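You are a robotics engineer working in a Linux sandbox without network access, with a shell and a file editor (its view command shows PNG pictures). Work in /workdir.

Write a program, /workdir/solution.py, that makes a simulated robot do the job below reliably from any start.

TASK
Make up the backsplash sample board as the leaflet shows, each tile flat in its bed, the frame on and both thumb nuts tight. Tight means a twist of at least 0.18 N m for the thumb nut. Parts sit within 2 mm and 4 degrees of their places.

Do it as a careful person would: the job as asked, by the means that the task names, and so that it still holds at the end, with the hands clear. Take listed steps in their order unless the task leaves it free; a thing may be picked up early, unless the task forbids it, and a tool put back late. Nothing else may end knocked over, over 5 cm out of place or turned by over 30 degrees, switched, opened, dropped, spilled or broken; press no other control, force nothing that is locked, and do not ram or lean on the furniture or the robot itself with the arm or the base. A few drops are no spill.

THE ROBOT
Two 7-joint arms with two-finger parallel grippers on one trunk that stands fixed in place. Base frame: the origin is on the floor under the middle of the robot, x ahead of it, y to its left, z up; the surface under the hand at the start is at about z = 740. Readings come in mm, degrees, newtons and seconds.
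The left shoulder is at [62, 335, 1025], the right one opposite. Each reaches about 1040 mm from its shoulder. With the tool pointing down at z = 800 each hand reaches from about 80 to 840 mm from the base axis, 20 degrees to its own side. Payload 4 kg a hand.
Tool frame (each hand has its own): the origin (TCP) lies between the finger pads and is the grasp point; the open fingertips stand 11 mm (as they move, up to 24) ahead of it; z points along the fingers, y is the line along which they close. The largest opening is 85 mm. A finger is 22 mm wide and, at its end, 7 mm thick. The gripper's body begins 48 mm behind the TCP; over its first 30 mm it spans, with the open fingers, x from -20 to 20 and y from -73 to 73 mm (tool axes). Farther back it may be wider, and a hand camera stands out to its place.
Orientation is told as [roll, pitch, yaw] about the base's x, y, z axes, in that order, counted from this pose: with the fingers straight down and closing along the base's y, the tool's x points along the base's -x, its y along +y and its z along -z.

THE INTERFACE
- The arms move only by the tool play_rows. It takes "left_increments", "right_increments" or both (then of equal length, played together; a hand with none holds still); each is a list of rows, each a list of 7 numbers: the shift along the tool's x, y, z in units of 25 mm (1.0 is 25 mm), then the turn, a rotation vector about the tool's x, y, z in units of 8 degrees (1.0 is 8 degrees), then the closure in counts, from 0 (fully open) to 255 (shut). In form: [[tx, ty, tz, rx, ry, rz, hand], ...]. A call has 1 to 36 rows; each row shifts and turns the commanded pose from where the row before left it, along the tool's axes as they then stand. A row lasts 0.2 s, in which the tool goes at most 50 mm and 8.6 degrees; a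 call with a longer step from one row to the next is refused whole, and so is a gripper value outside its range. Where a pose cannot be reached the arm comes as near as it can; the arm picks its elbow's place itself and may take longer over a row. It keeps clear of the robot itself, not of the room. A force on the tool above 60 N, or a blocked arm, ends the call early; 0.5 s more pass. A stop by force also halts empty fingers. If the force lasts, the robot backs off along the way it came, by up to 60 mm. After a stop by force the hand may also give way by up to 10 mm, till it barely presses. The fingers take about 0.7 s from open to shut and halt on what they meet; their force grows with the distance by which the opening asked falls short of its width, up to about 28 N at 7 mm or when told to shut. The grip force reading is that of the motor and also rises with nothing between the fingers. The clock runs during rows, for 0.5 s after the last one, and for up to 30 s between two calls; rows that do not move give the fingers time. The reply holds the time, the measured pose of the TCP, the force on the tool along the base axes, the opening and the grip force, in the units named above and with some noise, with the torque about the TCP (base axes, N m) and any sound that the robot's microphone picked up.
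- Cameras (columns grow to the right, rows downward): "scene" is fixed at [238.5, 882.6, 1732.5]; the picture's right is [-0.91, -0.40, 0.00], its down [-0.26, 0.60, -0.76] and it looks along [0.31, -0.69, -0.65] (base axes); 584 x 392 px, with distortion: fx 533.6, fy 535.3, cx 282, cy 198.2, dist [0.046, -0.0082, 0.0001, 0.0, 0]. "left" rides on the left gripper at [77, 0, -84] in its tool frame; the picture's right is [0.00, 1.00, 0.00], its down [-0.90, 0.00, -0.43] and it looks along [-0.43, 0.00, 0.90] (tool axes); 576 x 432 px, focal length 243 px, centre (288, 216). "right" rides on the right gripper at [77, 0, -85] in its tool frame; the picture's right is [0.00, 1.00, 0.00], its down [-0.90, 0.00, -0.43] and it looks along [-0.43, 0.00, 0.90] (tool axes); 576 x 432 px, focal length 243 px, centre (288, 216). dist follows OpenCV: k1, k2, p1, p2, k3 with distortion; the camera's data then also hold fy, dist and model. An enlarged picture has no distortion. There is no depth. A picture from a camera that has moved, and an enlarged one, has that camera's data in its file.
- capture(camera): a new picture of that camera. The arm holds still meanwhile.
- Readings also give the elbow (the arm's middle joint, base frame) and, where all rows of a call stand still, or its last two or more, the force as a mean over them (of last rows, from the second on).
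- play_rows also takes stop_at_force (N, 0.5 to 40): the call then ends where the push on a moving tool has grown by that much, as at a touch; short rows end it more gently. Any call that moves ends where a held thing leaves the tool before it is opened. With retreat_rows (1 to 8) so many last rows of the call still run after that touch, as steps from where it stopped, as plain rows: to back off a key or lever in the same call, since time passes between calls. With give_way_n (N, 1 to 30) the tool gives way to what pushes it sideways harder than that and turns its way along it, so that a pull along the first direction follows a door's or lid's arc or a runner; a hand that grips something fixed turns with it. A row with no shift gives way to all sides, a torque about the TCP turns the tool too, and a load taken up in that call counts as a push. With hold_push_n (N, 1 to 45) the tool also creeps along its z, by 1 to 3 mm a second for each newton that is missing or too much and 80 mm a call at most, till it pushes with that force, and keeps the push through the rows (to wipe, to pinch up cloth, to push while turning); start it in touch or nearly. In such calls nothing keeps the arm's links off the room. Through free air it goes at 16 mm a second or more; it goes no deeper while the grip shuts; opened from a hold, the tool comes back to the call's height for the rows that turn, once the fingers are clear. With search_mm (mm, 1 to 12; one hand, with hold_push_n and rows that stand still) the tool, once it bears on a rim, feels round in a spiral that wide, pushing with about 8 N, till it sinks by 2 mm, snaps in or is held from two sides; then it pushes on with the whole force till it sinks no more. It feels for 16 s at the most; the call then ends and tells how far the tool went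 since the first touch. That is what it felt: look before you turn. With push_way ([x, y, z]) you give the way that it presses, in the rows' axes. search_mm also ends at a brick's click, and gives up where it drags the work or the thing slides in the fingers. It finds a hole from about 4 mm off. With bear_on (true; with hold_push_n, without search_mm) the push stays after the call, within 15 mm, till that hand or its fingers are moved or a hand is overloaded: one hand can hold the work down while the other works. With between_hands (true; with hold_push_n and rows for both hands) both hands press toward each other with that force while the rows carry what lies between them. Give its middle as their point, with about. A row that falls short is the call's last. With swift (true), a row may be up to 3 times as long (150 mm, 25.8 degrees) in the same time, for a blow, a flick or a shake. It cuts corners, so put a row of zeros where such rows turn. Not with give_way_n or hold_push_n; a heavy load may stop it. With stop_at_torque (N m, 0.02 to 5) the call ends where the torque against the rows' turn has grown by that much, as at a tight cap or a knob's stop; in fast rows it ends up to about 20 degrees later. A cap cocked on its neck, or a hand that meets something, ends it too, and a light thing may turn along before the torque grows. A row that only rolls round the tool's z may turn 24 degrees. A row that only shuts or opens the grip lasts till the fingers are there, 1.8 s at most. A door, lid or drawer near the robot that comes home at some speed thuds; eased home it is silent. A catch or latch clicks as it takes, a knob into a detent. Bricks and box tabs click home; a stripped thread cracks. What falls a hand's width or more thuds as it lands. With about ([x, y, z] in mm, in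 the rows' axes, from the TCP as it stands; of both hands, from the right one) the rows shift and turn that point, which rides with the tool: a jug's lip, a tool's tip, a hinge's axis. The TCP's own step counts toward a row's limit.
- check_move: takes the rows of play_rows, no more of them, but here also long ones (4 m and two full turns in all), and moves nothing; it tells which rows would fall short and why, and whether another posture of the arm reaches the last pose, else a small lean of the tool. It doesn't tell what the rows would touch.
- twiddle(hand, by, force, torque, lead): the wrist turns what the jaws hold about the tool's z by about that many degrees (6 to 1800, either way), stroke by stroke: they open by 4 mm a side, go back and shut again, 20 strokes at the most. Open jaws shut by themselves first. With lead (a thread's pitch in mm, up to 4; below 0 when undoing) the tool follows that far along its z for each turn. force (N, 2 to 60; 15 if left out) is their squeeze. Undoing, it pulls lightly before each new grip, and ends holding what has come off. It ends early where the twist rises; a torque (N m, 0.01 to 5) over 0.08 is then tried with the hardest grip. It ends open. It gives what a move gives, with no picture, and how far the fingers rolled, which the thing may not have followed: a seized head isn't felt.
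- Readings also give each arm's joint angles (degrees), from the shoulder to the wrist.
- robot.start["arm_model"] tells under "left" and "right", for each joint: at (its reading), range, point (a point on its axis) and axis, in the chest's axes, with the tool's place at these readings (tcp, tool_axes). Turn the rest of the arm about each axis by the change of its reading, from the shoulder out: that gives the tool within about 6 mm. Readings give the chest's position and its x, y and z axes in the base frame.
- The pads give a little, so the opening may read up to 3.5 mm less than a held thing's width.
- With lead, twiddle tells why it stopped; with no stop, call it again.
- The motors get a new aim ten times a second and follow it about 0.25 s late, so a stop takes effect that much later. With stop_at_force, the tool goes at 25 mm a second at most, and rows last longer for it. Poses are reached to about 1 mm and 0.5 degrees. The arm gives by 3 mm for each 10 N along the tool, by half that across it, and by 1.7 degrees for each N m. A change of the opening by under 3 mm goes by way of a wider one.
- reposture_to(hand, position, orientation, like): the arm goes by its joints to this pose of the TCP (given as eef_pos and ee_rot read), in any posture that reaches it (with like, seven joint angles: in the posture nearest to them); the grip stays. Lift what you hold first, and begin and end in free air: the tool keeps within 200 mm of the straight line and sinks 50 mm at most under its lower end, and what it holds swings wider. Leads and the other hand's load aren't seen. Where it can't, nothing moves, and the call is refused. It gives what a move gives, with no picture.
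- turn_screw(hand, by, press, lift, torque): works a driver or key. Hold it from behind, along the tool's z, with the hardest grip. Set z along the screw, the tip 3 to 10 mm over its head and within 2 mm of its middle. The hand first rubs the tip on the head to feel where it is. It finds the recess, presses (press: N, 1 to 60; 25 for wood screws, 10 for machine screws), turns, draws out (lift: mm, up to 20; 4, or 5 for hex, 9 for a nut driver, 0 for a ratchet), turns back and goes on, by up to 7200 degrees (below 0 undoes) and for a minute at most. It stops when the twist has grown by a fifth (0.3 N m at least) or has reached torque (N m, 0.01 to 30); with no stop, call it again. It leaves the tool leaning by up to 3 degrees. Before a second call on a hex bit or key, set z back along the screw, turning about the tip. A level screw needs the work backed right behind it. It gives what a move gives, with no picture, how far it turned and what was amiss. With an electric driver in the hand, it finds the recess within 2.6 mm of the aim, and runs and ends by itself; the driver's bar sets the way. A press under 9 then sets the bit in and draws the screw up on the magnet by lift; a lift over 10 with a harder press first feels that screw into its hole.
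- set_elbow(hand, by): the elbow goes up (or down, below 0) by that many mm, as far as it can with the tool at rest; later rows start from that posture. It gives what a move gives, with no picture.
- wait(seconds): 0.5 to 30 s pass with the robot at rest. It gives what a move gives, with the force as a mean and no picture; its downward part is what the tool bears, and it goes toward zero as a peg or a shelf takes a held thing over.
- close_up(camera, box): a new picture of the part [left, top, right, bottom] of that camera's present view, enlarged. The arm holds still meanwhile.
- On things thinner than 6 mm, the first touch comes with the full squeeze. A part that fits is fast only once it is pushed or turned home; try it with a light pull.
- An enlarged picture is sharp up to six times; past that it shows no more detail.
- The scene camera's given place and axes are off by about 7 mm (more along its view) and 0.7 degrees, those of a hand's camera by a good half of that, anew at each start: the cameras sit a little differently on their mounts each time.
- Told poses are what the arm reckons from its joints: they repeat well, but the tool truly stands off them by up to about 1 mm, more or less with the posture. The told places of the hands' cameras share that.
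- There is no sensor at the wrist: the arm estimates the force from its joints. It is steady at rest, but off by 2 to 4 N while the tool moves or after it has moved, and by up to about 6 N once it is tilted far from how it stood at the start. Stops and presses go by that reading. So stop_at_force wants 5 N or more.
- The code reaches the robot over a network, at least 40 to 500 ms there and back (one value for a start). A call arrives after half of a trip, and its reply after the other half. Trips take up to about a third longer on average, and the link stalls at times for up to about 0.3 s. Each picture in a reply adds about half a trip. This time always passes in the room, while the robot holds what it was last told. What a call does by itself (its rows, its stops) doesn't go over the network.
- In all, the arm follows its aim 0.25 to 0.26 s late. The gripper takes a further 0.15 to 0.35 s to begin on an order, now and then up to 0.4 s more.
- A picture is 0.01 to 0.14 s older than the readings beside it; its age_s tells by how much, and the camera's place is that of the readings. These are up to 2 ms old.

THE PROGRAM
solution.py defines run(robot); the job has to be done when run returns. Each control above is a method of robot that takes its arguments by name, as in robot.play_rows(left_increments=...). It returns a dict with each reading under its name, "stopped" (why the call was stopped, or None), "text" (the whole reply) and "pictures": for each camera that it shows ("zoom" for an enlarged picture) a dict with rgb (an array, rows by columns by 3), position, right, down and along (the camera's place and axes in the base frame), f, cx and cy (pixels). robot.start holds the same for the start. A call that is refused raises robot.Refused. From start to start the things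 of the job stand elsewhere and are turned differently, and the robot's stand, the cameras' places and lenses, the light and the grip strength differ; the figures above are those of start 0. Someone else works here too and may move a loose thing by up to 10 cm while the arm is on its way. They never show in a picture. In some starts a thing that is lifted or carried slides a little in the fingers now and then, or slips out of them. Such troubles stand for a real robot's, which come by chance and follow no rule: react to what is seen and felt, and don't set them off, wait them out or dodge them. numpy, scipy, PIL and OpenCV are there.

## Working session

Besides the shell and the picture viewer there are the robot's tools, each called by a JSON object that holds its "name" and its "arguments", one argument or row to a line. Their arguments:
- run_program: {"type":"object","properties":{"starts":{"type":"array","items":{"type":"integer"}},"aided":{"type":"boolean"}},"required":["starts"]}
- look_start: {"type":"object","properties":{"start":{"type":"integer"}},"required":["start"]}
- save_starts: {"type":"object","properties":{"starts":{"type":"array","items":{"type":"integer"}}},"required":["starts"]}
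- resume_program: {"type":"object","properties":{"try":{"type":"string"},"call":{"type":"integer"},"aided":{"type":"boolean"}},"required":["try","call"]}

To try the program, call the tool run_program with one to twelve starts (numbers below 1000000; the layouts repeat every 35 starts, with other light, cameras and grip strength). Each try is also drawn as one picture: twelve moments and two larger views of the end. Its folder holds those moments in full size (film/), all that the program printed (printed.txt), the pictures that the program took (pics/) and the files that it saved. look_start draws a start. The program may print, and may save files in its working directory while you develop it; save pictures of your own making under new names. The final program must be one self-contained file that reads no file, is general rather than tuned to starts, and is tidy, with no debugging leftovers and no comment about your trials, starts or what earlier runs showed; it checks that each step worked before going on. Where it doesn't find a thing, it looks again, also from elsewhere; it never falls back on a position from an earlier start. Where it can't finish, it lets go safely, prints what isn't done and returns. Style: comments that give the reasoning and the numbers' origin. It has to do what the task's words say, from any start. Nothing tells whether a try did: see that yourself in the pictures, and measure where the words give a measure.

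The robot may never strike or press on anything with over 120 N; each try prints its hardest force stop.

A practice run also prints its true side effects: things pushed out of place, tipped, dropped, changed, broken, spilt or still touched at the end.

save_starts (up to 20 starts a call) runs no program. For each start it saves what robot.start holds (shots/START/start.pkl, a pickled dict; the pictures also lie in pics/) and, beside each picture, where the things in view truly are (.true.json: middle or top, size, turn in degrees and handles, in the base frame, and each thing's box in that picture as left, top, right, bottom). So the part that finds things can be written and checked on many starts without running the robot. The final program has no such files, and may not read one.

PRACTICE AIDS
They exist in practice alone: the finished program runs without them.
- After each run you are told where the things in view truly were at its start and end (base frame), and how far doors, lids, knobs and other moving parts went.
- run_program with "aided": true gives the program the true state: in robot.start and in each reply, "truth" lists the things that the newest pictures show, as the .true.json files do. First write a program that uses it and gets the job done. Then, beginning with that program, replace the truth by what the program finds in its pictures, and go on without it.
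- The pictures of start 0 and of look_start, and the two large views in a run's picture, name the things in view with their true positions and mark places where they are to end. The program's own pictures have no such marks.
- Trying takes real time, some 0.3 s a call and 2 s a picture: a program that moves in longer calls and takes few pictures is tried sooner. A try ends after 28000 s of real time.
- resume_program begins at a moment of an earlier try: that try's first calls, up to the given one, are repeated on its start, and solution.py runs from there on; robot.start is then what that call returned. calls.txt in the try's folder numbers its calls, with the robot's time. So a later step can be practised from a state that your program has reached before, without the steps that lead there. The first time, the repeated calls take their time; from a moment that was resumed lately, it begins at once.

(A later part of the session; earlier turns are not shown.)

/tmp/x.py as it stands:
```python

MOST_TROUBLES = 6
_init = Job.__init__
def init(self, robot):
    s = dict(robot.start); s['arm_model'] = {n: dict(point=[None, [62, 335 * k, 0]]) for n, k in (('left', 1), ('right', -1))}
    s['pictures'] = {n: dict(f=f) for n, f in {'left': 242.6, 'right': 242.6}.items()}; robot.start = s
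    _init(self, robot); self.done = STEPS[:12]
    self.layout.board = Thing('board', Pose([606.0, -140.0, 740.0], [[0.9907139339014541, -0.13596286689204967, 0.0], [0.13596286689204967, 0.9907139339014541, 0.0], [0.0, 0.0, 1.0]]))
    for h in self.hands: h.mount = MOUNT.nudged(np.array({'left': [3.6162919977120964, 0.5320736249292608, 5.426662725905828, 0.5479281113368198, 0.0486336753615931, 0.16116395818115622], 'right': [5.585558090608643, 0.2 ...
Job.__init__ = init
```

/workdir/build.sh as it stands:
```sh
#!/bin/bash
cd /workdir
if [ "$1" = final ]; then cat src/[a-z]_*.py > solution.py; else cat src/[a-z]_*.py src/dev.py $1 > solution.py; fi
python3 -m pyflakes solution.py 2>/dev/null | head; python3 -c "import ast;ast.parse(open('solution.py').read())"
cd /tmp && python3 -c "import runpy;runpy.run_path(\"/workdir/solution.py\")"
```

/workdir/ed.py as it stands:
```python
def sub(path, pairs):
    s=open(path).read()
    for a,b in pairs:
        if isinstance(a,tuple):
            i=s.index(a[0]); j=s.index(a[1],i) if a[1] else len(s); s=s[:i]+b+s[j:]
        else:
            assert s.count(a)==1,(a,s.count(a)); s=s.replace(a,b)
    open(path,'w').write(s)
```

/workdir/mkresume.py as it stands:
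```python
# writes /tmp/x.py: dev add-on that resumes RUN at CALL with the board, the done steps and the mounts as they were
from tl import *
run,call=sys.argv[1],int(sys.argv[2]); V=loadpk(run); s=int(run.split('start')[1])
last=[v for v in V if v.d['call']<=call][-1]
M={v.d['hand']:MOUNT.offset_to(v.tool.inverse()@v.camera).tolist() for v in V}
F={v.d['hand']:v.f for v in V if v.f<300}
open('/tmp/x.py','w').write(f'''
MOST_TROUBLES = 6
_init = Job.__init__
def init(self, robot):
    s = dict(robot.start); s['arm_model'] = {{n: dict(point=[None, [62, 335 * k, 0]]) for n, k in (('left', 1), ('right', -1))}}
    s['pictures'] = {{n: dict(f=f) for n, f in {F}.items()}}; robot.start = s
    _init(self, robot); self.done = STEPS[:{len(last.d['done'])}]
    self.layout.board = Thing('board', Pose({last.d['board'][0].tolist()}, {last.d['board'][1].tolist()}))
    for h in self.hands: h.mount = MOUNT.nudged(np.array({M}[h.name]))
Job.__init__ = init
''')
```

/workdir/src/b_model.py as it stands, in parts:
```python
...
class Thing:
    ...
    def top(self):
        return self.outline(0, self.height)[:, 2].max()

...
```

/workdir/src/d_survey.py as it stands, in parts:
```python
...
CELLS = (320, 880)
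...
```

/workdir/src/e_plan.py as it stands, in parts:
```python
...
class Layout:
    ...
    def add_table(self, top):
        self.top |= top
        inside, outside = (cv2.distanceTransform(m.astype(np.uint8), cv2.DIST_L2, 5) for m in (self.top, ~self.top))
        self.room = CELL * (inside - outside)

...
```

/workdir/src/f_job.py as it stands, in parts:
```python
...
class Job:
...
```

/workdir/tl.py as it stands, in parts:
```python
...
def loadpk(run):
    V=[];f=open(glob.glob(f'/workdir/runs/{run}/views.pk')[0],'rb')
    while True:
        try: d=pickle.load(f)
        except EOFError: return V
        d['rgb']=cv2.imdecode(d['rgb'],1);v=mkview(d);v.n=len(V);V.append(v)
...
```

{"name": "resume_program", "arguments": {
  "try": "016_start22",
  "call": 692,
  "aided": true
}}

```text
start 22: the program ran to its end; ended at 2013 s after 204 calls; force stops 0; side effects: none; picture: runs/018_start22/film.png
truly, at the start (base frame, mm): sample board middle [677.0, 24.0, 762.0], turned 6.0 degrees; travertine tile middle [764.0, -251.0, 745.0], turned -87.0 degrees; travertine tile middle [618.0, -347.0, 745.0], turned -100.0 degrees; medium slate strip middle [534.0, -210.0, 745.0], turned 151.0 degrees; short glass strip middle [840.0, -135.0, 745.0], turned 83.0 degrees; long glass strip middle [522.0, -398.0, 745.0], turned 58.0 degrees; short marble strip middle [508.0, -476.0, 745.0], turned -5.0 degrees; long glass strip middle [802.0, -472.0, 745.0], turned -19.0 degrees; medium glass strip middle [719.0, -417.0, 745.0], turned -82.0 degrees; travertine tile middle [649.0, -168.0, 745.0], turned -173.0 degrees; travertine tile middle [949.0, -344.0, 745.0], turned 96.0 degrees; sample frame middle [717.0, 261.0, 744.0], turned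 -6.0 degrees; thumb nut middle [702.0, 425.0, 747.0], turned -119.0 degrees; thumb nut middle [532.0, 183.0, 747.0], turned -12.0 degrees; model end wall middle [610.0, -537.0, 780.0], turned 0.0 degrees; model partition middle [610.0, -579.0, 780.0], turned 0.0 degrees
truly, at the end (base frame, mm): sample board middle [607.0, -140.0, 762.0], turned 8.0 degrees; travertine tile middle [562.0, -200.0, 759.0], turned 8.0 degrees; travertine tile middle [650.0, -78.0, 759.0], turned -172.0 degrees; medium slate strip middle [535.0, -136.0, 759.0], turned -172.0 degrees; short glass strip middle [591.0, -128.0, 759.0], turned 8.0 degrees; long glass strip middle [660.0, -118.0, 759.0], turned 8.0 degrees; short marble strip middle [528.0, -164.0, 759.0], turned 8.0 degrees; long glass strip middle [597.0, -154.0, 759.0], turned 8.0 degrees; medium glass strip middle [678.0, -143.0, 759.0], turned 8.0 degrees; travertine tile middle [548.0, -93.0, 759.0], turned -172.0 degrees; travertine tile middle [666.0, -185.0, 759.0], turned -172.0 degrees; sample frame middle [606.0, -141.0, 769.0], turned 8.0 degrees; thumb nut middle [594.0, 101.0, 747.0], turned 108.0 degrees; thumb nut middle [486.0, -157.0, 780.0], turned -17.0 degrees; model end wall middle [610.0, -537.0, 780.0], turned 0.0 degrees; model partition middle [610.0, -579.0, 780.0], turned 0.0 degrees
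Working on the nut at (122, 0): there is no room to turn the nut over. Looking again.
Working on the nut at (122, 0): there is no room to turn the nut over. Looking again.
Working on the nut at (122, 0): there is no room to turn the nut over. Looking again.
Working on the nut at (122, 0): there is no room to turn the nut over. Looking again.
Working on the nut at (122, 0): there is no room to turn the nut over. Looking again.
Working on the nut at (122, 0): there is no room to turn the nut over. Looking again.
Not done: nut at (122, 0)
```

```bash
cd /workdir; python3 - <<'E'
from ed import sub
sub('mkresume.py',[("Job.__init__ = init","""    top = np.zeros(CELLS, bool); top[37:200, 200:660] = True; self.layout.add_table(top)
Job.__init__ = init""")])
E
python3 mkresume.py 016_start22 692; ./build.sh /tmp/x.py
```

```text
(no output)
```

{"name": "resume_program", "arguments": {
  "try": "016_start22",
  "call": 692,
  "aided": true
}}

```text
start 22: the program ran to its end; ended at 1995 s after 115 calls; force stops 0; side effects: none; picture: runs/019_start22/film.png
truly, at the start (base frame, mm): sample board middle [677.0, 24.0, 762.0], turned 6.0 degrees; travertine tile middle [764.0, -251.0, 745.0], turned -87.0 degrees; travertine tile middle [618.0, -347.0, 745.0], turned -100.0 degrees; medium slate strip middle [534.0, -210.0, 745.0], turned 151.0 degrees; short glass strip middle [840.0, -135.0, 745.0], turned 83.0 degrees; long glass strip middle [522.0, -398.0, 745.0], turned 58.0 degrees; short marble strip middle [508.0, -476.0, 745.0], turned -5.0 degrees; long glass strip middle [802.0, -472.0, 745.0], turned -19.0 degrees; medium glass strip middle [719.0, -417.0, 745.0], turned -82.0 degrees; travertine tile middle [649.0, -168.0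, 745.0], turned -173.0 degrees; travertine tile middle [949.0, -344.0, 745.0], turned 96.0 degrees; sample frame middle [717.0, 261.0, 744.0], turned -6.0 degrees; thumb nut middle [702.0, 425.0, 747.0], turned -119.0 degrees; thumb nut middle [532.0, 183.0, 747.0], turned -12.0 degrees; model end wall middle [610.0, -537.0, 780.0], turned 0.0 degrees; model partition middle [610.0, -579.0, 780.0], turned 0.0 degrees
truly, at the end (base frame, mm): sample board middle [607.0, -140.0, 762.0], turned 8.0 degrees; travertine tile middle [563.0, -200.0, 759.0], turned 8.0 degrees; travertine tile middle [651.0, -79.0, 759.0], turned -172.0 degrees; medium slate strip middle [536.0, -136.0, 759.0], turned -172.0 degrees; short glass strip middle [591.0, -128.0, 759.0], turned 8.0 degrees; long glass strip middle [660.0, -119.0, 759.0], turned 8.0 degrees; short marble strip middle [528.0, -164.0, 759.0], turned 8.0 degrees; long glass strip middle [597.0, -155.0, 759.0], turned 8.0 degrees; medium glass strip middle [678.0, -144.0, 759.0], turned 8.0 degrees; travertine tile middle [548.0, -93.0, 759.0], turned -172.0 degrees; travertine tile middle [666.0, -186.0, 759.0], turned -172.0 degrees; sample frame middle [606.0, -141.0, 769.0], turned 8.0 degrees; thumb nut middle [728.0, -124.0, 780.0], turned 143.0 degrees; thumb nut middle [486.0, -157.0, 780.0], turned -17.0 degrees; model end wall middle [610.0, -537.0, 780.0], turned 0.0 degrees; model partition middle [610.0, -579.0, 780.0], turned 0.0 degrees
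Working on the nut at (122, 0): the nut is not in the fingers. Looking again.
The board is made up: ten tiles, the frame, both nuts tight.
```

```bash
cd /workdir; cut -c1-220 runs/019_start22/log.txt | head -70
```

```text
[0 0s] > let_go
[0 0s]  > survey
[14 1597s] found board@[606, -142, 740]/8 nut@[592, 102, 736]/0
[14 1597s]  > pick right nut@[592, 102, 736]/0 [0.0, 0.0, 0.0] y0.0 t0.0
[16 1606s]   fit nut  [v5] 10 [ 4.6  -1.02  3.73  0.15 -0.12  0.  ] s0.75 n27
[16 1606s]   fit upturned  [v5] 10 [-1.39 -0.64 -1.71  0.14 -0.28 -0.  ] s0.98 n51
[22 1616s] picked ground -0.56 o 24.7 held [ 0.    0.   27.96] j [36.0, 68.3, -10.3, 42.0, 10.3, 70.5, -43.5]
[22 1616s] > turn_over right
[25 1628s]  feel True 4.5
[31 1638s]  fit nut  [v6] 10 [ 4.77  3.21  4.29  0.1   0.01 -0.  ] s0.67 n24
[31 1638s]  lean [v6] nut@[589, -389, 740]/0 [594.1, -385.3, 744.5] y0.0 t0.4 s0.69 n25
[31 1638s]  fit upturned  [v6] 10 [ 0.46 -0.55 -1.4   0.24 -0.17 -0.  ] s0.98 n51
[35 1647s]  feel True 4.1
[39 1659s]  feel True 5.4
[44 1670s]  feel True 4.0
[49 1684s]  feel True 6.9
[51 1688s]  > pick right nut@[590, -389, 740]/-0 [0.0, 0.0, 0.0] y0.0 t0.0
[54 1694s]   fit nut  [v7] 10 [ 0.08  1.07 -0.36 -0.05 -0.14  0.  ] s0.86 n31
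[54 1694s]   fit upturned  [v7] 10 [ 0.18  1.01  3.3  -0.02 -0.2   0.  ] s0.46 n24
[54 1694s]   lean [v7] nut@[590, -389, 740]/-0 [590.3, -388.1, 744.0] y-0.0 t1.1 s0.48 n25
[60 1705s] picked ground -0.57 o 25.7 held [ 0.    0.   28.27] j [-11.9, 49.1, -9.1, 87.3, 9.3, 44.5, -0.7]
[60 1705s] > put_nut right [nut,122.00,0]
[61 1707s]  TROUBLE the nut is not in the fingers
[61 1707s] > let_go
[63 1711s]  > survey
[69 1719s]   seek nut@[590, -388, 764]/-0 -> [593.9, -389.7, 741.6] y0.0 t0.0 [([595.0, -389.0, 747.0], 149.0, 0)]
[81 1749s] found board@[606, -142, 740]/8 nut@[594, -390, 742]/0
[81 1749s]  > pick right nut@[594, -390, 742]/0 [0.0, 0.0, 0.0] y0.0 t0.0
[85 1762s]   fit nut  [v16] 10 [-0.03 -0.06 -1.14 -0.04 -0.19  0.  ] s0.81 n29
[85 1762s]   fit upturned  [v16] 10 [ 0.02 -0.17  2.41 -0.12 -0.2  -0.  ] s0.44 n23
[85 1762s]   lean [v16] nut@[594, -390, 742]/0 [594.5, -389.7, 743.3] y-0.1 t1.2 s0.50 n26
[90 1772s] picked ground -0.37 o 25.2 held [ 0.    0.   28.47] j [-10.8, 49.2, -7.3, 86.5, 7.9, 44.8, 0.1]
[90 1772s] > put_nut right [nut,122.00,0]
[93 1778s]  load v17 nut [-0.19 -0.12 -0.58 -0.25 -0.54  0.  ] s1.00 n26
[95 1780s]  fit board  [v18] 8 [-0.3   1.2  -0.83  0.03 -0.08  0.07] s0.71 n45
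[101 1788s]  settled [ 0.33  0.34  0.37 -0.25  0.04 -0.19]
[103 1794s]  feel True 7.1
[103 1794s]  > screw right
[104 1856s]   ! twiddle [727.5, -123.9, 804.8] 37.9  fingers rolled: 880.0 | strokes: 6
[105 1930s]   ! twiddle [727.2, -123.9, 804.1] 37.9  fingers rolled: 910.0 | strokes: 6
[106 1980s]   ! twiddle [727.5, -124.5, 803.1] 37.9 the twist at the wrist rose to the torque asked for fingers rolled: 373.0 | strokes: 5 | stopped: the twist at the wrist rose to the torque asked for
[107 1982s]  > check_nut [nut,122.00,0]
[111 1984s]   fit board  [v19] 8 [ 0.11  0.22 -0.98  0.09  0.01 -0.31] s0.95 n53
[111 1984s]   fit nut  [v20] 1 [ 0.29  0.62 -3.79 -0.81  0.88  0.  ] s0.78 n28
[111 1984s] TRUTH ('nut', 122.0, 0) [773.0, 788.0] 0 [1.5 0.6]
[111 1984s] > let_go
[115 1995s] END cpu 9
```

```bash
cd /workdir; python3 - <<'E'
from tl import *
V=loadpk('019_start22')
for h in('left','right'):
    a=np.array([v.d['told'] for v in V if v.d['hand']==h]); print(h,len(a),a.mean(0).round(2),a.std(0).round(2),np.abs(a-a.mean(0)).max(0).round(2))
E
rm -rf src_v4; cp -r src src_v4; echo "MOST_TROUBLES = 10" > /tmp/x.py; ./build.sh /tmp/x.py
```

```text
left 6 [ 76.22   0.33 -85.25] [0.23 0.17 0.32] [0.38 0.29 0.55]
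right 15 [ 77.07   0.59 -84.63] [0.41 0.71 0.41] [0.82 1.33 0.76]
```

{"name": "run_program", "arguments": {
  "starts": [1,3,4,7,9,10,11,12,13,14,19,8],
  "aided": true
}}

```text
start 1: the program ran to its end; ended at 1268 s after 567 calls; force stops 0; side effects: none; picture: runs/020_start1/film.png
truly, at the start (base frame, mm): sample board middle [665.0, -60.0, 762.0], turned -90.0 degrees; travertine tile middle [919.0, -335.0, 745.0], turned -98.0 degrees; travertine tile middle [633.0, -373.0, 745.0], turned 91.0 degrees; medium slate strip middle [803.0, -511.0, 745.0], turned 140.0 degrees; short glass strip middle [667.0, -280.0, 745.0], turned -138.0 degrees; long glass strip middle [625.0, -490.0, 745.0], turned 57.0 degrees; short marble strip middle [526.0, -511.0, 745.0], turned -119.0 degrees; long glass strip middle [544.0, -343.0, 745.0], turned -45.0 degrees; medium glass strip middle [523.0, -137.0, 745.0], turned 77.0 degrees; travertine tile middle [576.0, -244.0, 745.0], turned -1.0 degrees; travertine tile middle [763.0, -400.0, 745.0], turned -73.0 degrees; sample frame middle [654.0, 207.0, 744.0], turned -1.0 degrees; thumb nut middle [541.0, 382.0, 747.0], turned 164.0 degrees; thumb nut middle [727.0, 373.0, 747.0], turned -171.0 degrees; model end wall middle [610.0, -587.0, 780.0], turned 0.0 degrees; model partition middle [610.0, -629.0, 780.0], turned 0.0 degrees
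truly, at the end (base frame, mm): sample board middle [628.0, -63.0, 762.0], turned -93.0 degrees; travertine tile middle [572.0, -111.0, 759.0], turned -93.0 degrees; travertine tile middle [679.0, -117.0, 759.0], turned 87.0 degrees; medium slate strip middle [646.0, 7.0, 759.0], turned 87.0 degrees; short glass strip middle [642.0, -49.0, 759.0], turned -93.0 degrees; long glass strip middle [639.0, -119.0, 759.0], turned 87.0 degrees; short marble strip middle [620.0, 20.0, 759.0], turned -93.0 degrees; long glass strip middle [615.0, -50.0, 759.0], turned -93.0 degrees; medium glass strip middle [611.0, -131.0, 759.0], turned 86.0 degrees; travertine tile middle [685.0, -14.0, 759.0], turned 87.0 degrees; travertine tile middle [578.0, -8.0, 759.0], turned -93.0 degrees; sample frame middle [629.0, -63.0, 769.0], turned -93.0 degrees; thumb nut middle [621.0, -184.0, 780.0], turned 157.0 degrees; thumb nut middle [635.0, 59.0, 780.0], turned 140.0 degrees; model end wall middle [610.0, -587.0, 780.0], turned 0.0 degrees; model partition middle [610.0, -629.0, 780.0], turned 0.0 degrees
The board is made up: ten tiles, the frame, both nuts tight.

start 3: the program ran to its end; ended at 1434 s after 641 calls; force stops 0; side effects: none; picture: runs/020_start3/film.png
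truly, at the start (base frame, mm): sample board middle [714.0, 36.0, 762.0], turned -93.0 degrees; travertine tile middle [605.0, -203.0, 745.0], turned -90.0 degrees; travertine tile middle [628.0, -297.0, 745.0], turned -177.0 degrees; medium slate strip middle [654.0, -398.0, 745.0], turned 135.0 degrees; short glass strip middle [535.0, -85.0, 745.0], turned -55.0 degrees; long glass strip middle [534.0, -254.0, 745.0], turned 105.0 degrees; short marble strip middle [541.0, -391.0, 745.0], turned -159.0 degrees; long glass strip middle [536.0, 43.0, 745.0], turned 102.0 degrees; medium glass strip middle [885.0, -305.0, 745.0], turned 51.0 degrees; travertine tile middle [682.0, -201.0, 745.0], turned -97.0 degrees; travertine tile middle [749.0, -343.0, 745.0], turned -103.0 degrees; sample frame middle [676.0, 310.0, 744.0], turned 1.0 degrees; thumb nut middle [525.0, 496.0, 747.0], turned 147.0 degrees; thumb nut middle [609.0, 468.0, 747.0], turned 52.0 degrees; model end wall middle [610.0, -487.0, 780.0], turned 0.0 degrees; model partition middle [610.0, -529.0, 780.0], turned 0.0 degrees
truly, at the end (base frame, mm): sample board middle [634.0, 30.0, 762.0], turned -98.0 degrees; travertine tile middle [695.0, 74.0, 759.0], turned 82.0 degrees; travertine tile middle [588.0, 89.0, 759.0], turned -98.0 degrees; medium slate strip middle [658.0, 98.0, 759.0], turned 81.0 degrees; short glass strip middle [650.0, 43.0, 759.0], turned -98.0 degrees; long glass strip middle [640.0, -27.0, 759.0], turned 82.0 degrees; short marble strip middle [633.0, 113.0, 759.0], turned -98.0 degrees; long glass strip middle [623.0, 44.0, 759.0], turned 82.0 degrees; medium glass strip middle [611.0, -37.0, 759.0], turned 82.0 degrees; travertine tile middle [680.0, -29.0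, 759.0], turned -98.0 degrees; travertine tile middle [573.0, -13.0, 759.0], turned -98.0 degrees; sample frame middle [633.0, 30.0, 769.0], turned 82.0 degrees; thumb nut middle [617.0, -91.0, 780.0], turned 99.0 degrees; thumb nut middle [651.0, 151.0, 780.0], turned 9.0 degrees; model partition middle [610.0, -529.0, 780.0], turned 0.0 degrees; model end wall middle [610.0, -487.0, 780.0], turned 0.0 degrees
The board is made up: ten tiles, the frame, both nuts tight.

start 4: the program ran to its end; ended at 1489 s after 657 calls; force stops 0; side effects: none; picture: runs/020_start4/film.png
truly, at the start (base frame, mm): sample board middle [642.0, 43.0, 762.0], turned -84.0 degrees; travertine tile middle [906.0, -239.0, 745.0], turned 68.0 degrees; travertine tile middle [658.0, -352.0, 745.0], turned -96.0 degrees; medium slate strip middle [592.0, -402.0, 745.0], turned -75.0 degrees; short glass strip middle [785.0, -118.0, 745.0], turned -83.0 degrees; long glass strip middle [546.0, -289.0, 745.0], turned -89.0 degrees; short marble strip middle [773.0, -211.0, 745.0], turned 10.0 degrees; long glass strip middle [552.0, -193.0, 745.0], turned 163.0 degrees; medium glass strip middle [804.0, -18.0, 745.0], turned 90.0 degrees; travertine tile middle [683.0, -190.0, 745.0], turned -85.0 degrees; travertine tile middle [757.0, -375.0, 745.0], turned 87.0 degrees; sample frame middle [676.0, 317.0, 744.0], turned 4.0 degrees; thumb nut middle [573.0, 454.0, 747.0], turned 153.0 degrees; thumb nut middle [656.0, 487.0, 747.0], turned -64.0 degrees
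truly, at the end (base frame, mm): 
Working on the slate at (-70, 13.5): the right arm stopped in row 10 (right hand): the held thing left the tool; the commanded pose is now the measured one. Looking again.
The board is made up: ten tiles, the frame, both nuts tight.

start 7: the program ran to its end; ended at 1450 s after 677 calls; force stops 0; side effects: none; picture: runs/020_start7/film.png
truly, at the start (base frame, mm): sample board middle [654.0, 48.0, 762.0], turned -91.0 degrees; travertine tile middle [676.0, -172.0, 745.0], turned -87.0 degrees; travertine tile middle [658.0, -362.0, 745.0], turned -83.0 degrees; medium slate strip middle [556.0, -417.0, 745.0], turned 167.0 degrees; short glass strip middle [595.0, -272.0, 745.0], turned 103.0 degrees; long glass strip middle [526.0, -327.0, 745.0], turned -118.0 degrees; short marble strip middle [757.0, -199.0, 745.0], turned -69.0 degrees; long glass strip middle [595.0, -168.0, 745.0], turned 119.0 degrees; medium glass strip middle [530.0, -163.0, 745.0], turned 89.0 degrees; travertine tile middle [816.0, -87.0, 745.0], turned -70.0 degrees; travertine tile middle [760.0, -362.0, 745.0], turned 80.0 degrees; sample frame middle [715.0, 323.0, 744.0], turned -3.0 degrees; thumb nut middle [533.0, 323.0, 747.0], turned 133.0 degrees; model end wall middle [610.0, -487.0, 780.0], turned 0.0 degrees; model partition middle [610.0, -529.0, 780.0], turned 0.0 degrees; model end wall middle [760.0, -487.0, 780.0], turned 0.0 degrees
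truly, at the end (base frame, mm): sample board middle [606.0, 35.0, 762.0], turned -97.0 degrees; travertine tile middle [666.0, 80.0, 759.0], turned -97.0 degrees; travertine tile middle [653.0, -23.0, 759.0], turned -97.0 degrees; medium slate strip middle [628.0, 103.0, 759.0], turned 83.0 degrees; short glass strip middle [621.0, 48.0, 759.0], turned 83.0 degrees; long glass strip middle [612.0, -23.0, 759.0], turned -97.0 degrees; short marble strip middle [603.0, 117.0, 759.0], turned -97.0 degrees; long glass strip middle [594.0, 48.0, 759.0], turned 83.0 degrees; medium glass strip middle [584.0, -33.0, 759.0], turned 83.0 degrees; travertine tile middle [546.0, -10.0, 759.0], turned -97.0 degrees; travertine tile middle [558.0, 93.0, 759.0], turned 83.0 degrees; sample frame middle [606.0, 34.0, 769.0], turned 83.0 degrees; thumb nut middle [591.0, -86.0, 780.0], turned -30.0 degrees; model partition middle [610.0, -529.0, 780.0], turned 0.0 degrees; model end wall middle [610.0, -487.0, 780.0], turned 0.0 degrees; model window wall middle [685.0, -571.0, 780.0], turned 0.0 degrees
Working on the travertine at (-52, 54): the right arm stopped in row 10 (right hand): the held thing left the tool; the commanded pose is now the measured one. Looking again.
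Working on the long amber at (56, 13.5): no long amber is in sight. Looking again.
The board is made up: ten tiles, the frame, both nuts tight.

start 9: the program ran to its end; ended at 1593 s after 673 calls; force stops 0; side effects: none; picture: runs/020_start9/film.png
truly, at the start (base frame, mm): sample board middle [656.0, 46.0, 762.0], turned -87.0 degrees; travertine tile middle [663.0, -171.0, 745.0], turned -83.0 degrees; travertine tile middle [673.0, -350.0, 745.0], turned 0.0 degrees; medium slate strip middle [602.0, -409.0, 745.0], turned 13.0 degrees; short glass strip middle [855.0, -241.0, 745.0], turned -161.0 degrees; long glass strip middle [543.0, -345.0, 745.0], turned 167.0 degrees; short marble strip middle [529.0, -415.0, 745.0], turned 162.0 degrees; long glass strip middle [594.0, -251.0, 745.0], turned -91.0 degrees; medium glass strip middle [531.0, -173.0, 745.0], turned 86.0 degrees; travertine tile middle [783.0, -150.0, 745.0], turned 14.0 degrees; travertine tile middle [787.0, -361.0, 745.0], turned -117.0 degrees; sample frame middle [670.0, 312.0, 744.0], turned 1.0 degrees; thumb nut middle [555.0, 445.0, 747.0], turned 146.0 degrees; thumb nut middle [718.0, 446.0, 747.0], turned 68.0 degrees; model end wall middle [610.0, -487.0, 780.0], turned 0.0 degrees; model partition middle [610.0, -529.0, 780.0], turned 0.0 degrees
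truly, at the end (base frame, mm): sample board middle [617.0, 52.0, 762.0], turned -85.0 degrees; travertine tile middle [667.0, 109.0, 759.0], turned -84.0 degrees; travertine tile middle [676.0, 5.0, 759.0], turned -84.0 degrees; medium slate strip middle [625.0, 123.0, 759.0], turned -85.0 degrees; short glass strip middle [629.0, 68.0, 759.0], turned -85.0 degrees; long glass strip middle [635.0, -2.0, 759.0], turned 95.0 degrees; short marble strip middle [596.0, 133.0, 759.0], turned 95.0 degrees; long glass strip middle [603.0, 63.0, 759.0], turned -85.0 degrees; medium glass strip middle [611.0, -18.0, 759.0], turned -85.0 degrees; travertine tile middle [559.0, 99.0, 759.0], turned 95.0 degrees; travertine tile middle [568.0, -4.0, 759.0], turned -85.0 degrees; sample frame middle [618.0, 52.0, 769.0], turned -85.0 degrees; thumb nut middle [629.0, -69.0, 780.0], turned 63.0 degrees; model partition middle [610.0, -529.0, 780.0], turned 0.0 degrees; model end wall middle [610.0, -487.0, 780.0], turned 0.0 degrees; model window wall middle [685.0, -571.0, 780.0], turned 0.0 degrees
The board is made up: ten tiles, the frame, both nuts tight.

start 10: the program ran to its end; ended at 1842 s after 712 calls; force stops 0; side effects: none; picture: runs/020_start10/film.png
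truly, at the start (base frame, mm): sample board middle [691.0, 41.0, 762.0], turned -90.0 degrees; travertine tile middle [673.0, -197.0, 745.0], turned -89.0 degrees; travertine tile middle [653.0, -317.0, 745.0], turned -96.0 degrees; medium slate strip middle [654.0, -424.0, 745.0], turned -9.0 degrees; short glass strip middle [596.0, -152.0, 745.0], turned 91.0 degrees; long glass strip middle [513.0, -322.0, 745.0], turned -79.0 degrees; short marble strip middle [572.0, -388.0, 745.0], turned 124.0 degrees; long glass strip middle [586.0, -266.0, 745.0], turned -95.0 degrees; medium glass strip middle [531.0, -89.0, 745.0], turned -86.0 degrees; travertine tile middle [753.0, -212.0, 745.0], turned -102.0 degrees; travertine tile middle [757.0, -379.0, 745.0], turned -45.0 degrees; sample frame middle [672.0, 322.0, 744.0], turned 7.0 degrees; thumb nut middle [631.0, 470.0, 747.0], turned -158.0 degrees; thumb nut middle [526.0, 478.0, 747.0], turned 71.0 degrees; model end wall middle [610.0, -487.0, 780.0], turned 0.0 degrees; model partition middle [610.0, -529.0, 780.0], turned 0.0 degrees
truly, at the end (base frame, mm): sample board middle [628.0, 35.0, 762.0], turned -96.0 degrees; travertine tile middle [687.0, 82.0, 759.0], turned -96.0 degrees; travertine tile middle [676.0, -22.0, 759.0], turned -96.0 degrees; medium slate strip middle [648.0, 104.0, 759.0], turned -95.0 degrees; short glass strip middle [642.0, 48.0, 759.0], turned 84.0 degrees; long glass strip middle [636.0, -22.0, 759.0], turned -96.0 degrees; short marble strip middle [623.0, 118.0, 759.0], turned 84.0 degrees; long glass strip middle [616.0, 48.0, 759.0], turned -96.0 degrees; medium glass strip middle [607.0, -33.0, 759.0], turned -96.0 degrees; travertine tile middle [569.0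, -11.0, 759.0], turned -95.0 degrees; travertine tile middle [579.0, 92.0, 759.0], turned -96.0 degrees; sample frame middle [627.0, 36.0, 769.0], turned 84.0 degrees; thumb nut middle [640.0, 156.0, 780.0], turned 156.0 degrees; thumb nut middle [616.0, -86.0, 780.0], turned 25.0 degrees; model partition middle [610.0, -529.0, 780.0], turned 0.0 degrees; model end wall middle [610.0, -487.0, 780.0], turned 0.0 degrees
The board is made up: ten tiles, the frame, both nuts tight.

start 11: the program ran to its end; ended at 1671 s after 712 calls; force stops 0; side effects: none; picture: runs/020_start11/film.png
truly, at the start (base frame, mm): sample board middle [665.0, 40.0, 762.0], turned -90.0 degrees; travertine tile middle [749.0, -163.0, 745.0], turned -146.0 degrees; travertine tile middle [645.0, -396.0, 745.0], turned -172.0 degrees; medium slate strip middle [554.0, -320.0, 745.0], turned -22.0 degrees; short glass strip middle [806.0, 136.0, 745.0], turned -29.0 degrees; long glass strip middle [583.0, -218.0, 745.0], turned -64.0 degrees; short marble strip middle [537.0, -409.0, 745.0], turned 46.0 degrees; long glass strip middle [515.0, -30.0, 745.0], turned -84.0 degrees; medium glass strip middle [565.0, -137.0, 745.0], turned 7.0 degrees; travertine tile middle [701.0, -291.0, 745.0], turned -142.0 degrees; travertine tile middle [845.0, -357.0, 745.0], turned -172.0 degrees; sample frame middle [685.0, 333.0, 744.0], turned 2.0 degrees; thumb nut middle [563.0, 464.0, 747.0], turned 88.0 degrees; thumb nut middle [781.0, 499.0, 747.0], turned 143.0 degrees; model end wall middle [610.0, -487.0, 780.0], turned 0.0 degrees; model partition middle [610.0, -529.0, 780.0], turned 0.0 degrees
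truly, at the end (base frame, mm): sample board middle [604.0, 30.0, 762.0], turned -96.0 degrees; travertine tile middle [555.0, 87.0, 759.0], turned -96.0 degrees; travertine tile middle [652.0, -27.0, 759.0], turned -96.0 degrees; medium slate strip middle [625.0, 98.0, 759.0], turned -96.0 degrees; short glass strip middle [619.0, 43.0, 759.0], turned -97.0 degrees; long glass strip middle [611.0, -27.0, 759.0], turned -96.0 degrees; short marble strip middle [599.0, 113.0, 759.0], turned 84.0 degrees; long glass strip middle [592.0, 44.0, 759.0], turned -96.0 degrees; medium glass strip middle [583.0, -38.0, 759.0], turned 84.0 degrees; travertine tile middle [663.0, 76.0, 759.0], turned -96.0 degrees; travertine tile middle [545.0, -15.0, 759.0], turned -96.0 degrees; sample frame middle [604.0, 31.0, 769.0], turned 84.0 degrees; thumb nut middle [591.0, -91.0, 780.0], turned 136.0 degrees; model partition middle [610.0, -529.0, 780.0], turned 0.0 degrees; model end wall middle [610.0, -487.0, 780.0], turned 0.0 degrees; model window wall middle [685.0, -571.0, 780.0], turned 0.0 degrees
Working on the travertine at (-52, 54): the fingers did not come down beside the medium amber. Looking again.
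The board is made up: ten tiles, the frame, both nuts tight.

start 12: the program ran to its end; ended at 1536 s after 641 calls; force stops 0; side effects: none; picture: runs/020_start12/film.png
truly, at the start (base frame, mm): sample board middle [671.0, 47.0, 762.0], turned -91.0 degrees; travertine tile middle [725.0, -176.0, 745.0], turned -86.0 degrees; travertine tile middle [722.0, -297.0, 745.0], turned -85.0 degrees; medium slate strip middle [526.0, -393.0, 745.0], turned 169.0 degrees; short glass strip middle [526.0, 127.0, 745.0], turned -179.0 degrees; long glass strip middle [566.0, -162.0, 745.0], turned -85.0 degrees; short marble strip middle [649.0, -289.0, 745.0], turned 177.0 degrees; long glass strip middle [639.0, -417.0, 745.0], turned -20.0 degrees; medium glass strip middle [532.0, 36.0, 745.0], turned -91.0 degrees; travertine tile middle [813.0, -296.0, 745.0], turned 101.0 degrees; travertine tile middle [814.0, -408.0, 745.0], turned 19.0 degrees; sample frame middle [693.0, 340.0, 744.0], turned 180.0 degrees; thumb nut middle [644.0, 481.0, 747.0], turned 130.0 degrees; thumb nut middle [584.0, 480.0, 747.0], turned -101.0 degrees; model end wall middle [610.0, -487.0, 780.0], turned 0.0 degrees; model partition middle [610.0, -529.0, 780.0], turned 0.0 degrees
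truly, at the end (base frame, mm): sample board middle [611.0, 34.0, 762.0], turned -98.0 degrees; travertine tile middle [672.0, 78.0, 759.0], turned -98.0 degrees; travertine tile middle [658.0, -25.0, 759.0], turned -98.0 degrees; medium slate strip middle [634.0, 102.0, 759.0], turned 82.0 degrees; short glass strip middle [627.0, 46.0, 759.0], turned -98.0 degrees; long glass strip middle [617.0, -23.0, 759.0], turned -98.0 degrees; short marble strip middle [610.0, 117.0, 759.0], turned 82.0 degrees; long glass strip middle [600.0, 48.0, 759.0], turned -98.0 degrees; medium glass strip middle [588.0, -33.0, 759.0], turned -98.0 degrees; travertine tile middle [565.0, 93.0, 759.0], turned 82.0 degrees; travertine tile middle [551.0, -10.0, 759.0], turned 82.0 degrees; sample frame middle [611.0, 35.0, 769.0], turned -98.0 degrees; thumb nut middle [595.0, -87.0, 780.0], turned 87.0 degrees; thumb nut middle [628.0, 155.0, 780.0], turned -151.0 degrees; model partition middle [610.0, -529.0, 780.0], turned 0.0 degrees; model end wall middle [610.0, -487.0, 780.0], turned 0.0 degrees
The board is made up: ten tiles, the frame, both nuts tight.

start 13: the program ran to its end; ended at 1549 s after 749 calls; force stops 0; side effects: none; picture: runs/020_start13/film.png
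truly, at the start (base frame, mm): sample board middle [692.0, -16.0, 762.0], turned -86.0 degrees; travertine tile middle [671.0, -233.0, 745.0], turned -84.0 degrees; travertine tile middle [829.0, -411.0, 745.0], turned 98.0 degrees; medium slate strip middle [585.0, -399.0, 745.0], turned -98.0 degrees; short glass strip middle [532.0, -167.0, 745.0], turned 136.0 degrees; long glass strip middle [526.0, -367.0, 745.0], turned -89.0 degrees; short marble strip middle [699.0, -335.0, 745.0], turned -171.0 degrees; long glass strip middle [593.0, -297.0, 745.0], turned -75.0 degrees; medium glass strip middle [536.0, -249.0, 745.0], turned -83.0 degrees; travertine tile middle [790.0, -240.0, 745.0], turned 101.0 degrees; travertine tile middle [706.0, -422.0, 745.0], turned 38.0 degrees; sample frame middle [672.0, 258.0, 744.0], turned 3.0 degrees; thumb nut middle [622.0, 432.0, 747.0], turned 112.0 degrees; thumb nut middle [507.0, 393.0, 747.0], turned 70.0 degrees; model end wall middle [610.0, -537.0, 780.0], turned 0.0 degrees; model partition middle [610.0, -579.0, 780.0], turned 0.0 degrees
truly, at the end (base frame, mm): sample board middle [600.0, -21.0, 762.0], turned -89.0 degrees; travertine tile middle [654.0, 32.0, 759.0], turned -89.0 degrees; travertine tile middle [829.0, -411.0, 745.0], turned 98.0 degrees; medium slate strip middle [585.0, -399.0, 745.0], turned -98.0 degrees; short glass strip middle [573.0, 390.0, 745.0], turned 124.0 degrees; long glass strip middle [526.0, -367.0, 745.0], turned -89.0 degrees; short marble strip middle [699.0, -335.0, 745.0], turned -171.0 degrees; long glass strip middle [593.0, -297.0, 745.0], turned -75.0 degrees; medium glass strip middle [536.0, -249.0, 745.0], turned -83.0 degrees; travertine tile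 middle [790.0, -240.0, 745.0], turned 101.0 degrees; travertine tile middle [706.0, -422.0, 745.0], turned 38.0 degrees; sample frame middle [672.0, 258.0, 744.0], turned 3.0 degrees; thumb nut middle [622.0, 432.0, 747.0], turned 112.0 degrees; thumb nut middle [507.0, 393.0, 747.0], turned 70.0 degrees; model end wall middle [610.0, -537.0, 780.0], turned 0.0 degrees; model partition middle [610.0, -579.0, 780.0], turned 0.0 degrees
Working on the travertine at (-52, 54): the right arm stopped in row 9 (right hand): the held thing left the tool; the commanded pose is now the measured one. Looking again.
Working on the travertine at (-52, 54): the fingers did not come down beside the travertine. Looking again.
Working on the travertine at (-52, 54): the travertine does not go down in its bed. Looking again.
Working on the travertine at (-52, 54): the travertine does not go down in its bed. Looking again.
Working on the travertine at (-52, 54): the travertine does not go down in its bed. Looking again.
Working on the travertine at (-52, 54): the fingers did not come down beside the travertine. Looking again.
Working on the travertine at (-52, 54): the fingers did not meet the travertine. Looking again.
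Working on the travertine at (-52, 54): the travertine is not in the fingers. Looking again.
Working on the travertine at (-52, 54): the travertine is not in the fingers. Looking again.
Working on the travertine at (-52, 54): the fingers did not meet the travertine. Looking again.
Not done: travertine at (-52, 54); travertine at (52, 54); slate at (-70, 13.5); short black at (-14, 13.5); long amber at (56, 13.5); marble at (-82, -13.5); long black at (-12, -13.5); medium amber at (70, -13.5); travertine at (-52, -54); travertine at (52, -54); frame; nut at (-122, 0); nut at (122, 0)

start 14: the program ran to its end; ended at 1953 s after 1020 calls; force stops 0; side effects: tb nut0 on the floor; picture: runs/020_start14/film.png
truly, at the start (base frame, mm): sample board middle [646.0, 34.0, 762.0], turned -174.0 degrees; travertine tile middle [663.0, -152.0, 745.0], turned -101.0 degrees; travertine tile middle [592.0, -312.0, 745.0], turned 3.0 degrees; medium slate strip middle [682.0, -396.0, 745.0], turned 72.0 degrees; short glass strip middle [610.0, -406.0, 745.0], turned 98.0 degrees; long glass strip middle [534.0, -389.0, 745.0], turned 155.0 degrees; short marble strip middle [747.0, -316.0, 745.0], turned -119.0 degrees; long glass strip middle [591.0, -176.0, 745.0], turned -93.0 degrees; medium glass strip middle [534.0, -178.0, 745.0], turned -72.0 degrees; travertine tile middle [796.0, -156.0, 745.0], turned -81.0 degrees; travertine tile middle [854.0, -350.0, 745.0], turned -83.0 degrees; sample frame middle [698.0, 292.0, 744.0], turned -10.0 degrees; thumb nut middle [699.0, 459.0, 747.0], turned 148.0 degrees; thumb nut middle [624.0, 456.0, 747.0], turned -53.0 degrees; model end wall middle [610.0, -487.0, 780.0], turned 0.0 degrees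; model partition middle [610.0, -529.0, 780.0], turned 0.0 degrees
truly, at the end (base frame, mm): sample board middle [699.0, -37.0, 762.0], turned -104.0 degrees; travertine tile middle [764.0, 1.0, 759.0], turned -104.0 degrees; travertine tile middle [738.0, -101.0, 759.0], turned 76.0 degrees; medium slate strip middle [729.0, 28.0, 759.0], turned 76.0 degrees; short glass strip middle [716.0, -26.0, 759.0], turned -104.0 degrees; long glass strip middle [698.0, -94.0, 759.0], turned -104.0 degrees; short marble strip middle [706.0, 47.0, 759.0], turned -104.0 degrees; long glass strip middle [689.0, -21.0, 759.0], turned -104.0 degrees; medium glass strip middle [669.0, -101.0, 759.0], turned 76.0 degrees; travertine tile middle [660.0, 27.0, 759.0], turned 76.0 degrees; travertine tile middle [634.0, -73.0, 759.0], turned 76.0 degrees; sample frame middle [695.0, -35.0, 779.0], turned 73.0 degrees; thumb nut middle [-75.0, 379.0, 12.0], turned -74.0 degrees; thumb nut middle [729.0, 82.0, 782.0], turned 171.0 degrees; model partition middle [610.0, -529.0, 780.0], turned 0.0 degrees; model end wall middle [610.0, -487.0, 780.0], turned 0.0 degrees
Working on the long amber at (56, 13.5): the fingers did not come down beside the long amber. Looking again.
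Working on the nut at (122, 0): the board is not where it was. Looking again.
Working on the nut at (122, 0): the board is not where it was. Looking again.
Working on the nut at (122, 0): the board is not where it was. Looking again.
Working on the nut at (122, 0): the board is not where it was. Looking again.
Working on the nut at (122, 0): the board is not where it was. Looking again.
Working on the nut at (122, 0): the board is not where it was. Looking again.
Working on the nut at (122, 0): the board is not where it was. Looking again.
Working on the nut at (122, 0): the board is not where it was. Looking again.
Working on the nut at (122, 0): the nut is not where it was seen. Looking again.
Not done: nut at (122, 0)

start 19: the program ran to its end; ended at 1403 s after 621 calls; force stops 0; side effects: none; picture: runs/020_start19/film.png
truly, at the start (base frame, mm): sample board middle [659.0, 99.0, 762.0], turned -1.0 degrees; travertine tile middle [643.0, -158.0, 745.0], turned -96.0 degrees; travertine tile middle [654.0, -286.0, 745.0], turned -91.0 degrees; medium slate strip middle [554.0, -411.0, 745.0], turned 161.0 degrees; short glass strip middle [847.0, -381.0, 745.0], turned 162.0 degrees; long glass strip middle [529.0, -253.0, 745.0], turned -86.0 degrees; short marble strip middle [806.0, -237.0, 745.0], turned 75.0 degrees; long glass strip middle [587.0, -323.0, 745.0], turned 81.0 degrees; medium glass strip middle [529.0, -138.0, 745.0], turned 49.0 degrees; travertine tile middle [741.0, -229.0, 745.0], turned 84.0 degrees; travertine tile middle [765.0, -108.0, 745.0], turned -39.0 degrees; sample frame middle [650.0, 322.0, 744.0], turned 1.0 degrees; thumb nut middle [549.0, 469.0, 747.0], turned -9.0 degrees; thumb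 nut middle [676.0, 488.0, 747.0], turned -106.0 degrees; model end wall middle [610.0, -487.0, 780.0], turned 0.0 degrees; model partition middle [610.0, -529.0, 780.0], turned 0.0 degrees
truly, at the end (base frame, mm): sample board middle [614.0, 179.0, 762.0], turned -2.0 degrees; travertine tile middle [563.0, 234.0, 759.0], turned 178.0 degrees; travertine tile middle [561.0, 126.0, 759.0], turned 178.0 degrees; medium slate strip middle [545.0, 194.0, 759.0], turned 178.0 degrees; short glass strip middle [601.0, 192.0, 759.0], turned 179.0 degrees; long glass strip middle [671.0, 190.0, 759.0], turned 178.0 degrees; short marble strip middle [532.0, 167.0, 759.0], turned -2.0 degrees; long glass strip middle [602.0, 165.0, 759.0], turned -2.0 degrees; medium glass strip middle [683.0, 163.0, 759.0], turned -1.0 degrees; travertine tile middle [667.0, 231.0, 759.0], turned -2.0 degrees; travertine tile middle [664.0, 123.0, 759.0], turned -2.0 degrees; sample frame middle [613.0, 180.0, 769.0], turned -2.0 degrees; thumb nut middle [736.0, 176.0, 780.0], turned -155.0 degrees; model partition middle [610.0, -529.0, 780.0], turned 0.0 degrees; model end wall middle [610.0, -487.0, 780.0], turned 0.0 degrees; model window wall middle [685.0, -571.0, 780.0], turned 0.0 degrees
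Working on the marble at (-82, -13.5): the fingers did not meet the marble. Looking again.
The board is made up: ten tiles, the frame, both nuts tight.

start 8: the program ran to its end; ended at 1615 s after 752 calls; force stops 0; side effects: none; picture: runs/020_start8/film.png
truly, at the start (base frame, mm): sample board middle [723.0, 239.0, 762.0], turned 89.0 degrees; travertine tile middle [574.0, 162.0, 745.0], turned 83.0 degrees; travertine tile middle [659.0, -173.0, 745.0], turned -94.0 degrees; medium slate strip middle [569.0, -139.0, 745.0], turned 100.0 degrees; short glass strip middle [782.0, -224.0, 745.0], turned 170.0 degrees; long glass strip middle [533.0, -42.0, 745.0], turned -76.0 degrees; short marble strip middle [556.0, -218.0, 745.0], turned -72.0 degrees; long glass strip middle [595.0, -31.0, 745.0], turned -83.0 degrees; medium glass strip middle [834.0, 0.0, 745.0], turned -64.0 degrees; travertine tile middle [681.0, 29.0, 745.0], turned -96.0 degrees; travertine tile middle [774.0, -152.0, 745.0], turned 178.0 degrees; sample frame middle [683.0, 516.0, 744.0], turned 1.0 degrees; thumb nut middle [530.0, 293.0, 747.0], turned -25.0 degrees; thumb nut middle [531.0, 674.0, 747.0], turned 113.0 degrees; model end wall middle [610.0, -287.0, 780.0], turned 0.0 degrees; model partition middle [610.0, -329.0, 780.0], turned 0.0 degrees
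truly, at the end (base frame, mm): sample board middle [689.0, 255.0, 762.0], turned 91.0 degrees; travertine tile middle [636.0, 201.0, 759.0], turned 92.0 degrees; travertine tile middle [744.0, 204.0, 759.0], turned -89.0 degrees; medium slate strip middle [677.0, 184.0, 759.0], turned 91.0 degrees; short glass strip middle [676.0, 241.0, 759.0], turned 91.0 degrees; long glass strip middle [674.0, 310.0, 759.0], turned -89.0 degrees; short marble strip middle [704.0, 173.0, 759.0], turned -89.0 degrees; long glass strip middle [703.0, 243.0, 759.0], turned -89.0 degrees; medium glass strip middle [701.0, 325.0, 759.0], turned -89.0 degrees; travertine tile middle [634.0, 305.0, 759.0], turned -89.0 degrees; travertine tile middle [742.0, 308.0, 759.0], turned 91.0 degrees; sample frame middle [689.0, 254.0, 769.0], turned 91.0 degrees; thumb nut middle [691.0, 133.0, 780.0], turned -70.0 degrees; thumb nut middle [686.0, 377.0, 780.0], turned 59.0 degrees; model partition middle [610.0, -329.0, 780.0], turned 0.0 degrees; model door wall middle [685.0, -413.0, 780.0], turned 0.0 degrees
Working on the marble at (-82, -13.5): the right arm stopped in row 6 (right hand): the held thing left the tool; the commanded pose is now the measured one. Looking again.
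Working on the marble at (-82, -13.5): the marble is not where it was seen. Looking again.
Working on the travertine at (52, -54): the travertine is not where it was seen. Looking again.
The board is made up: ten tiles, the frame, both nuts tight.
```

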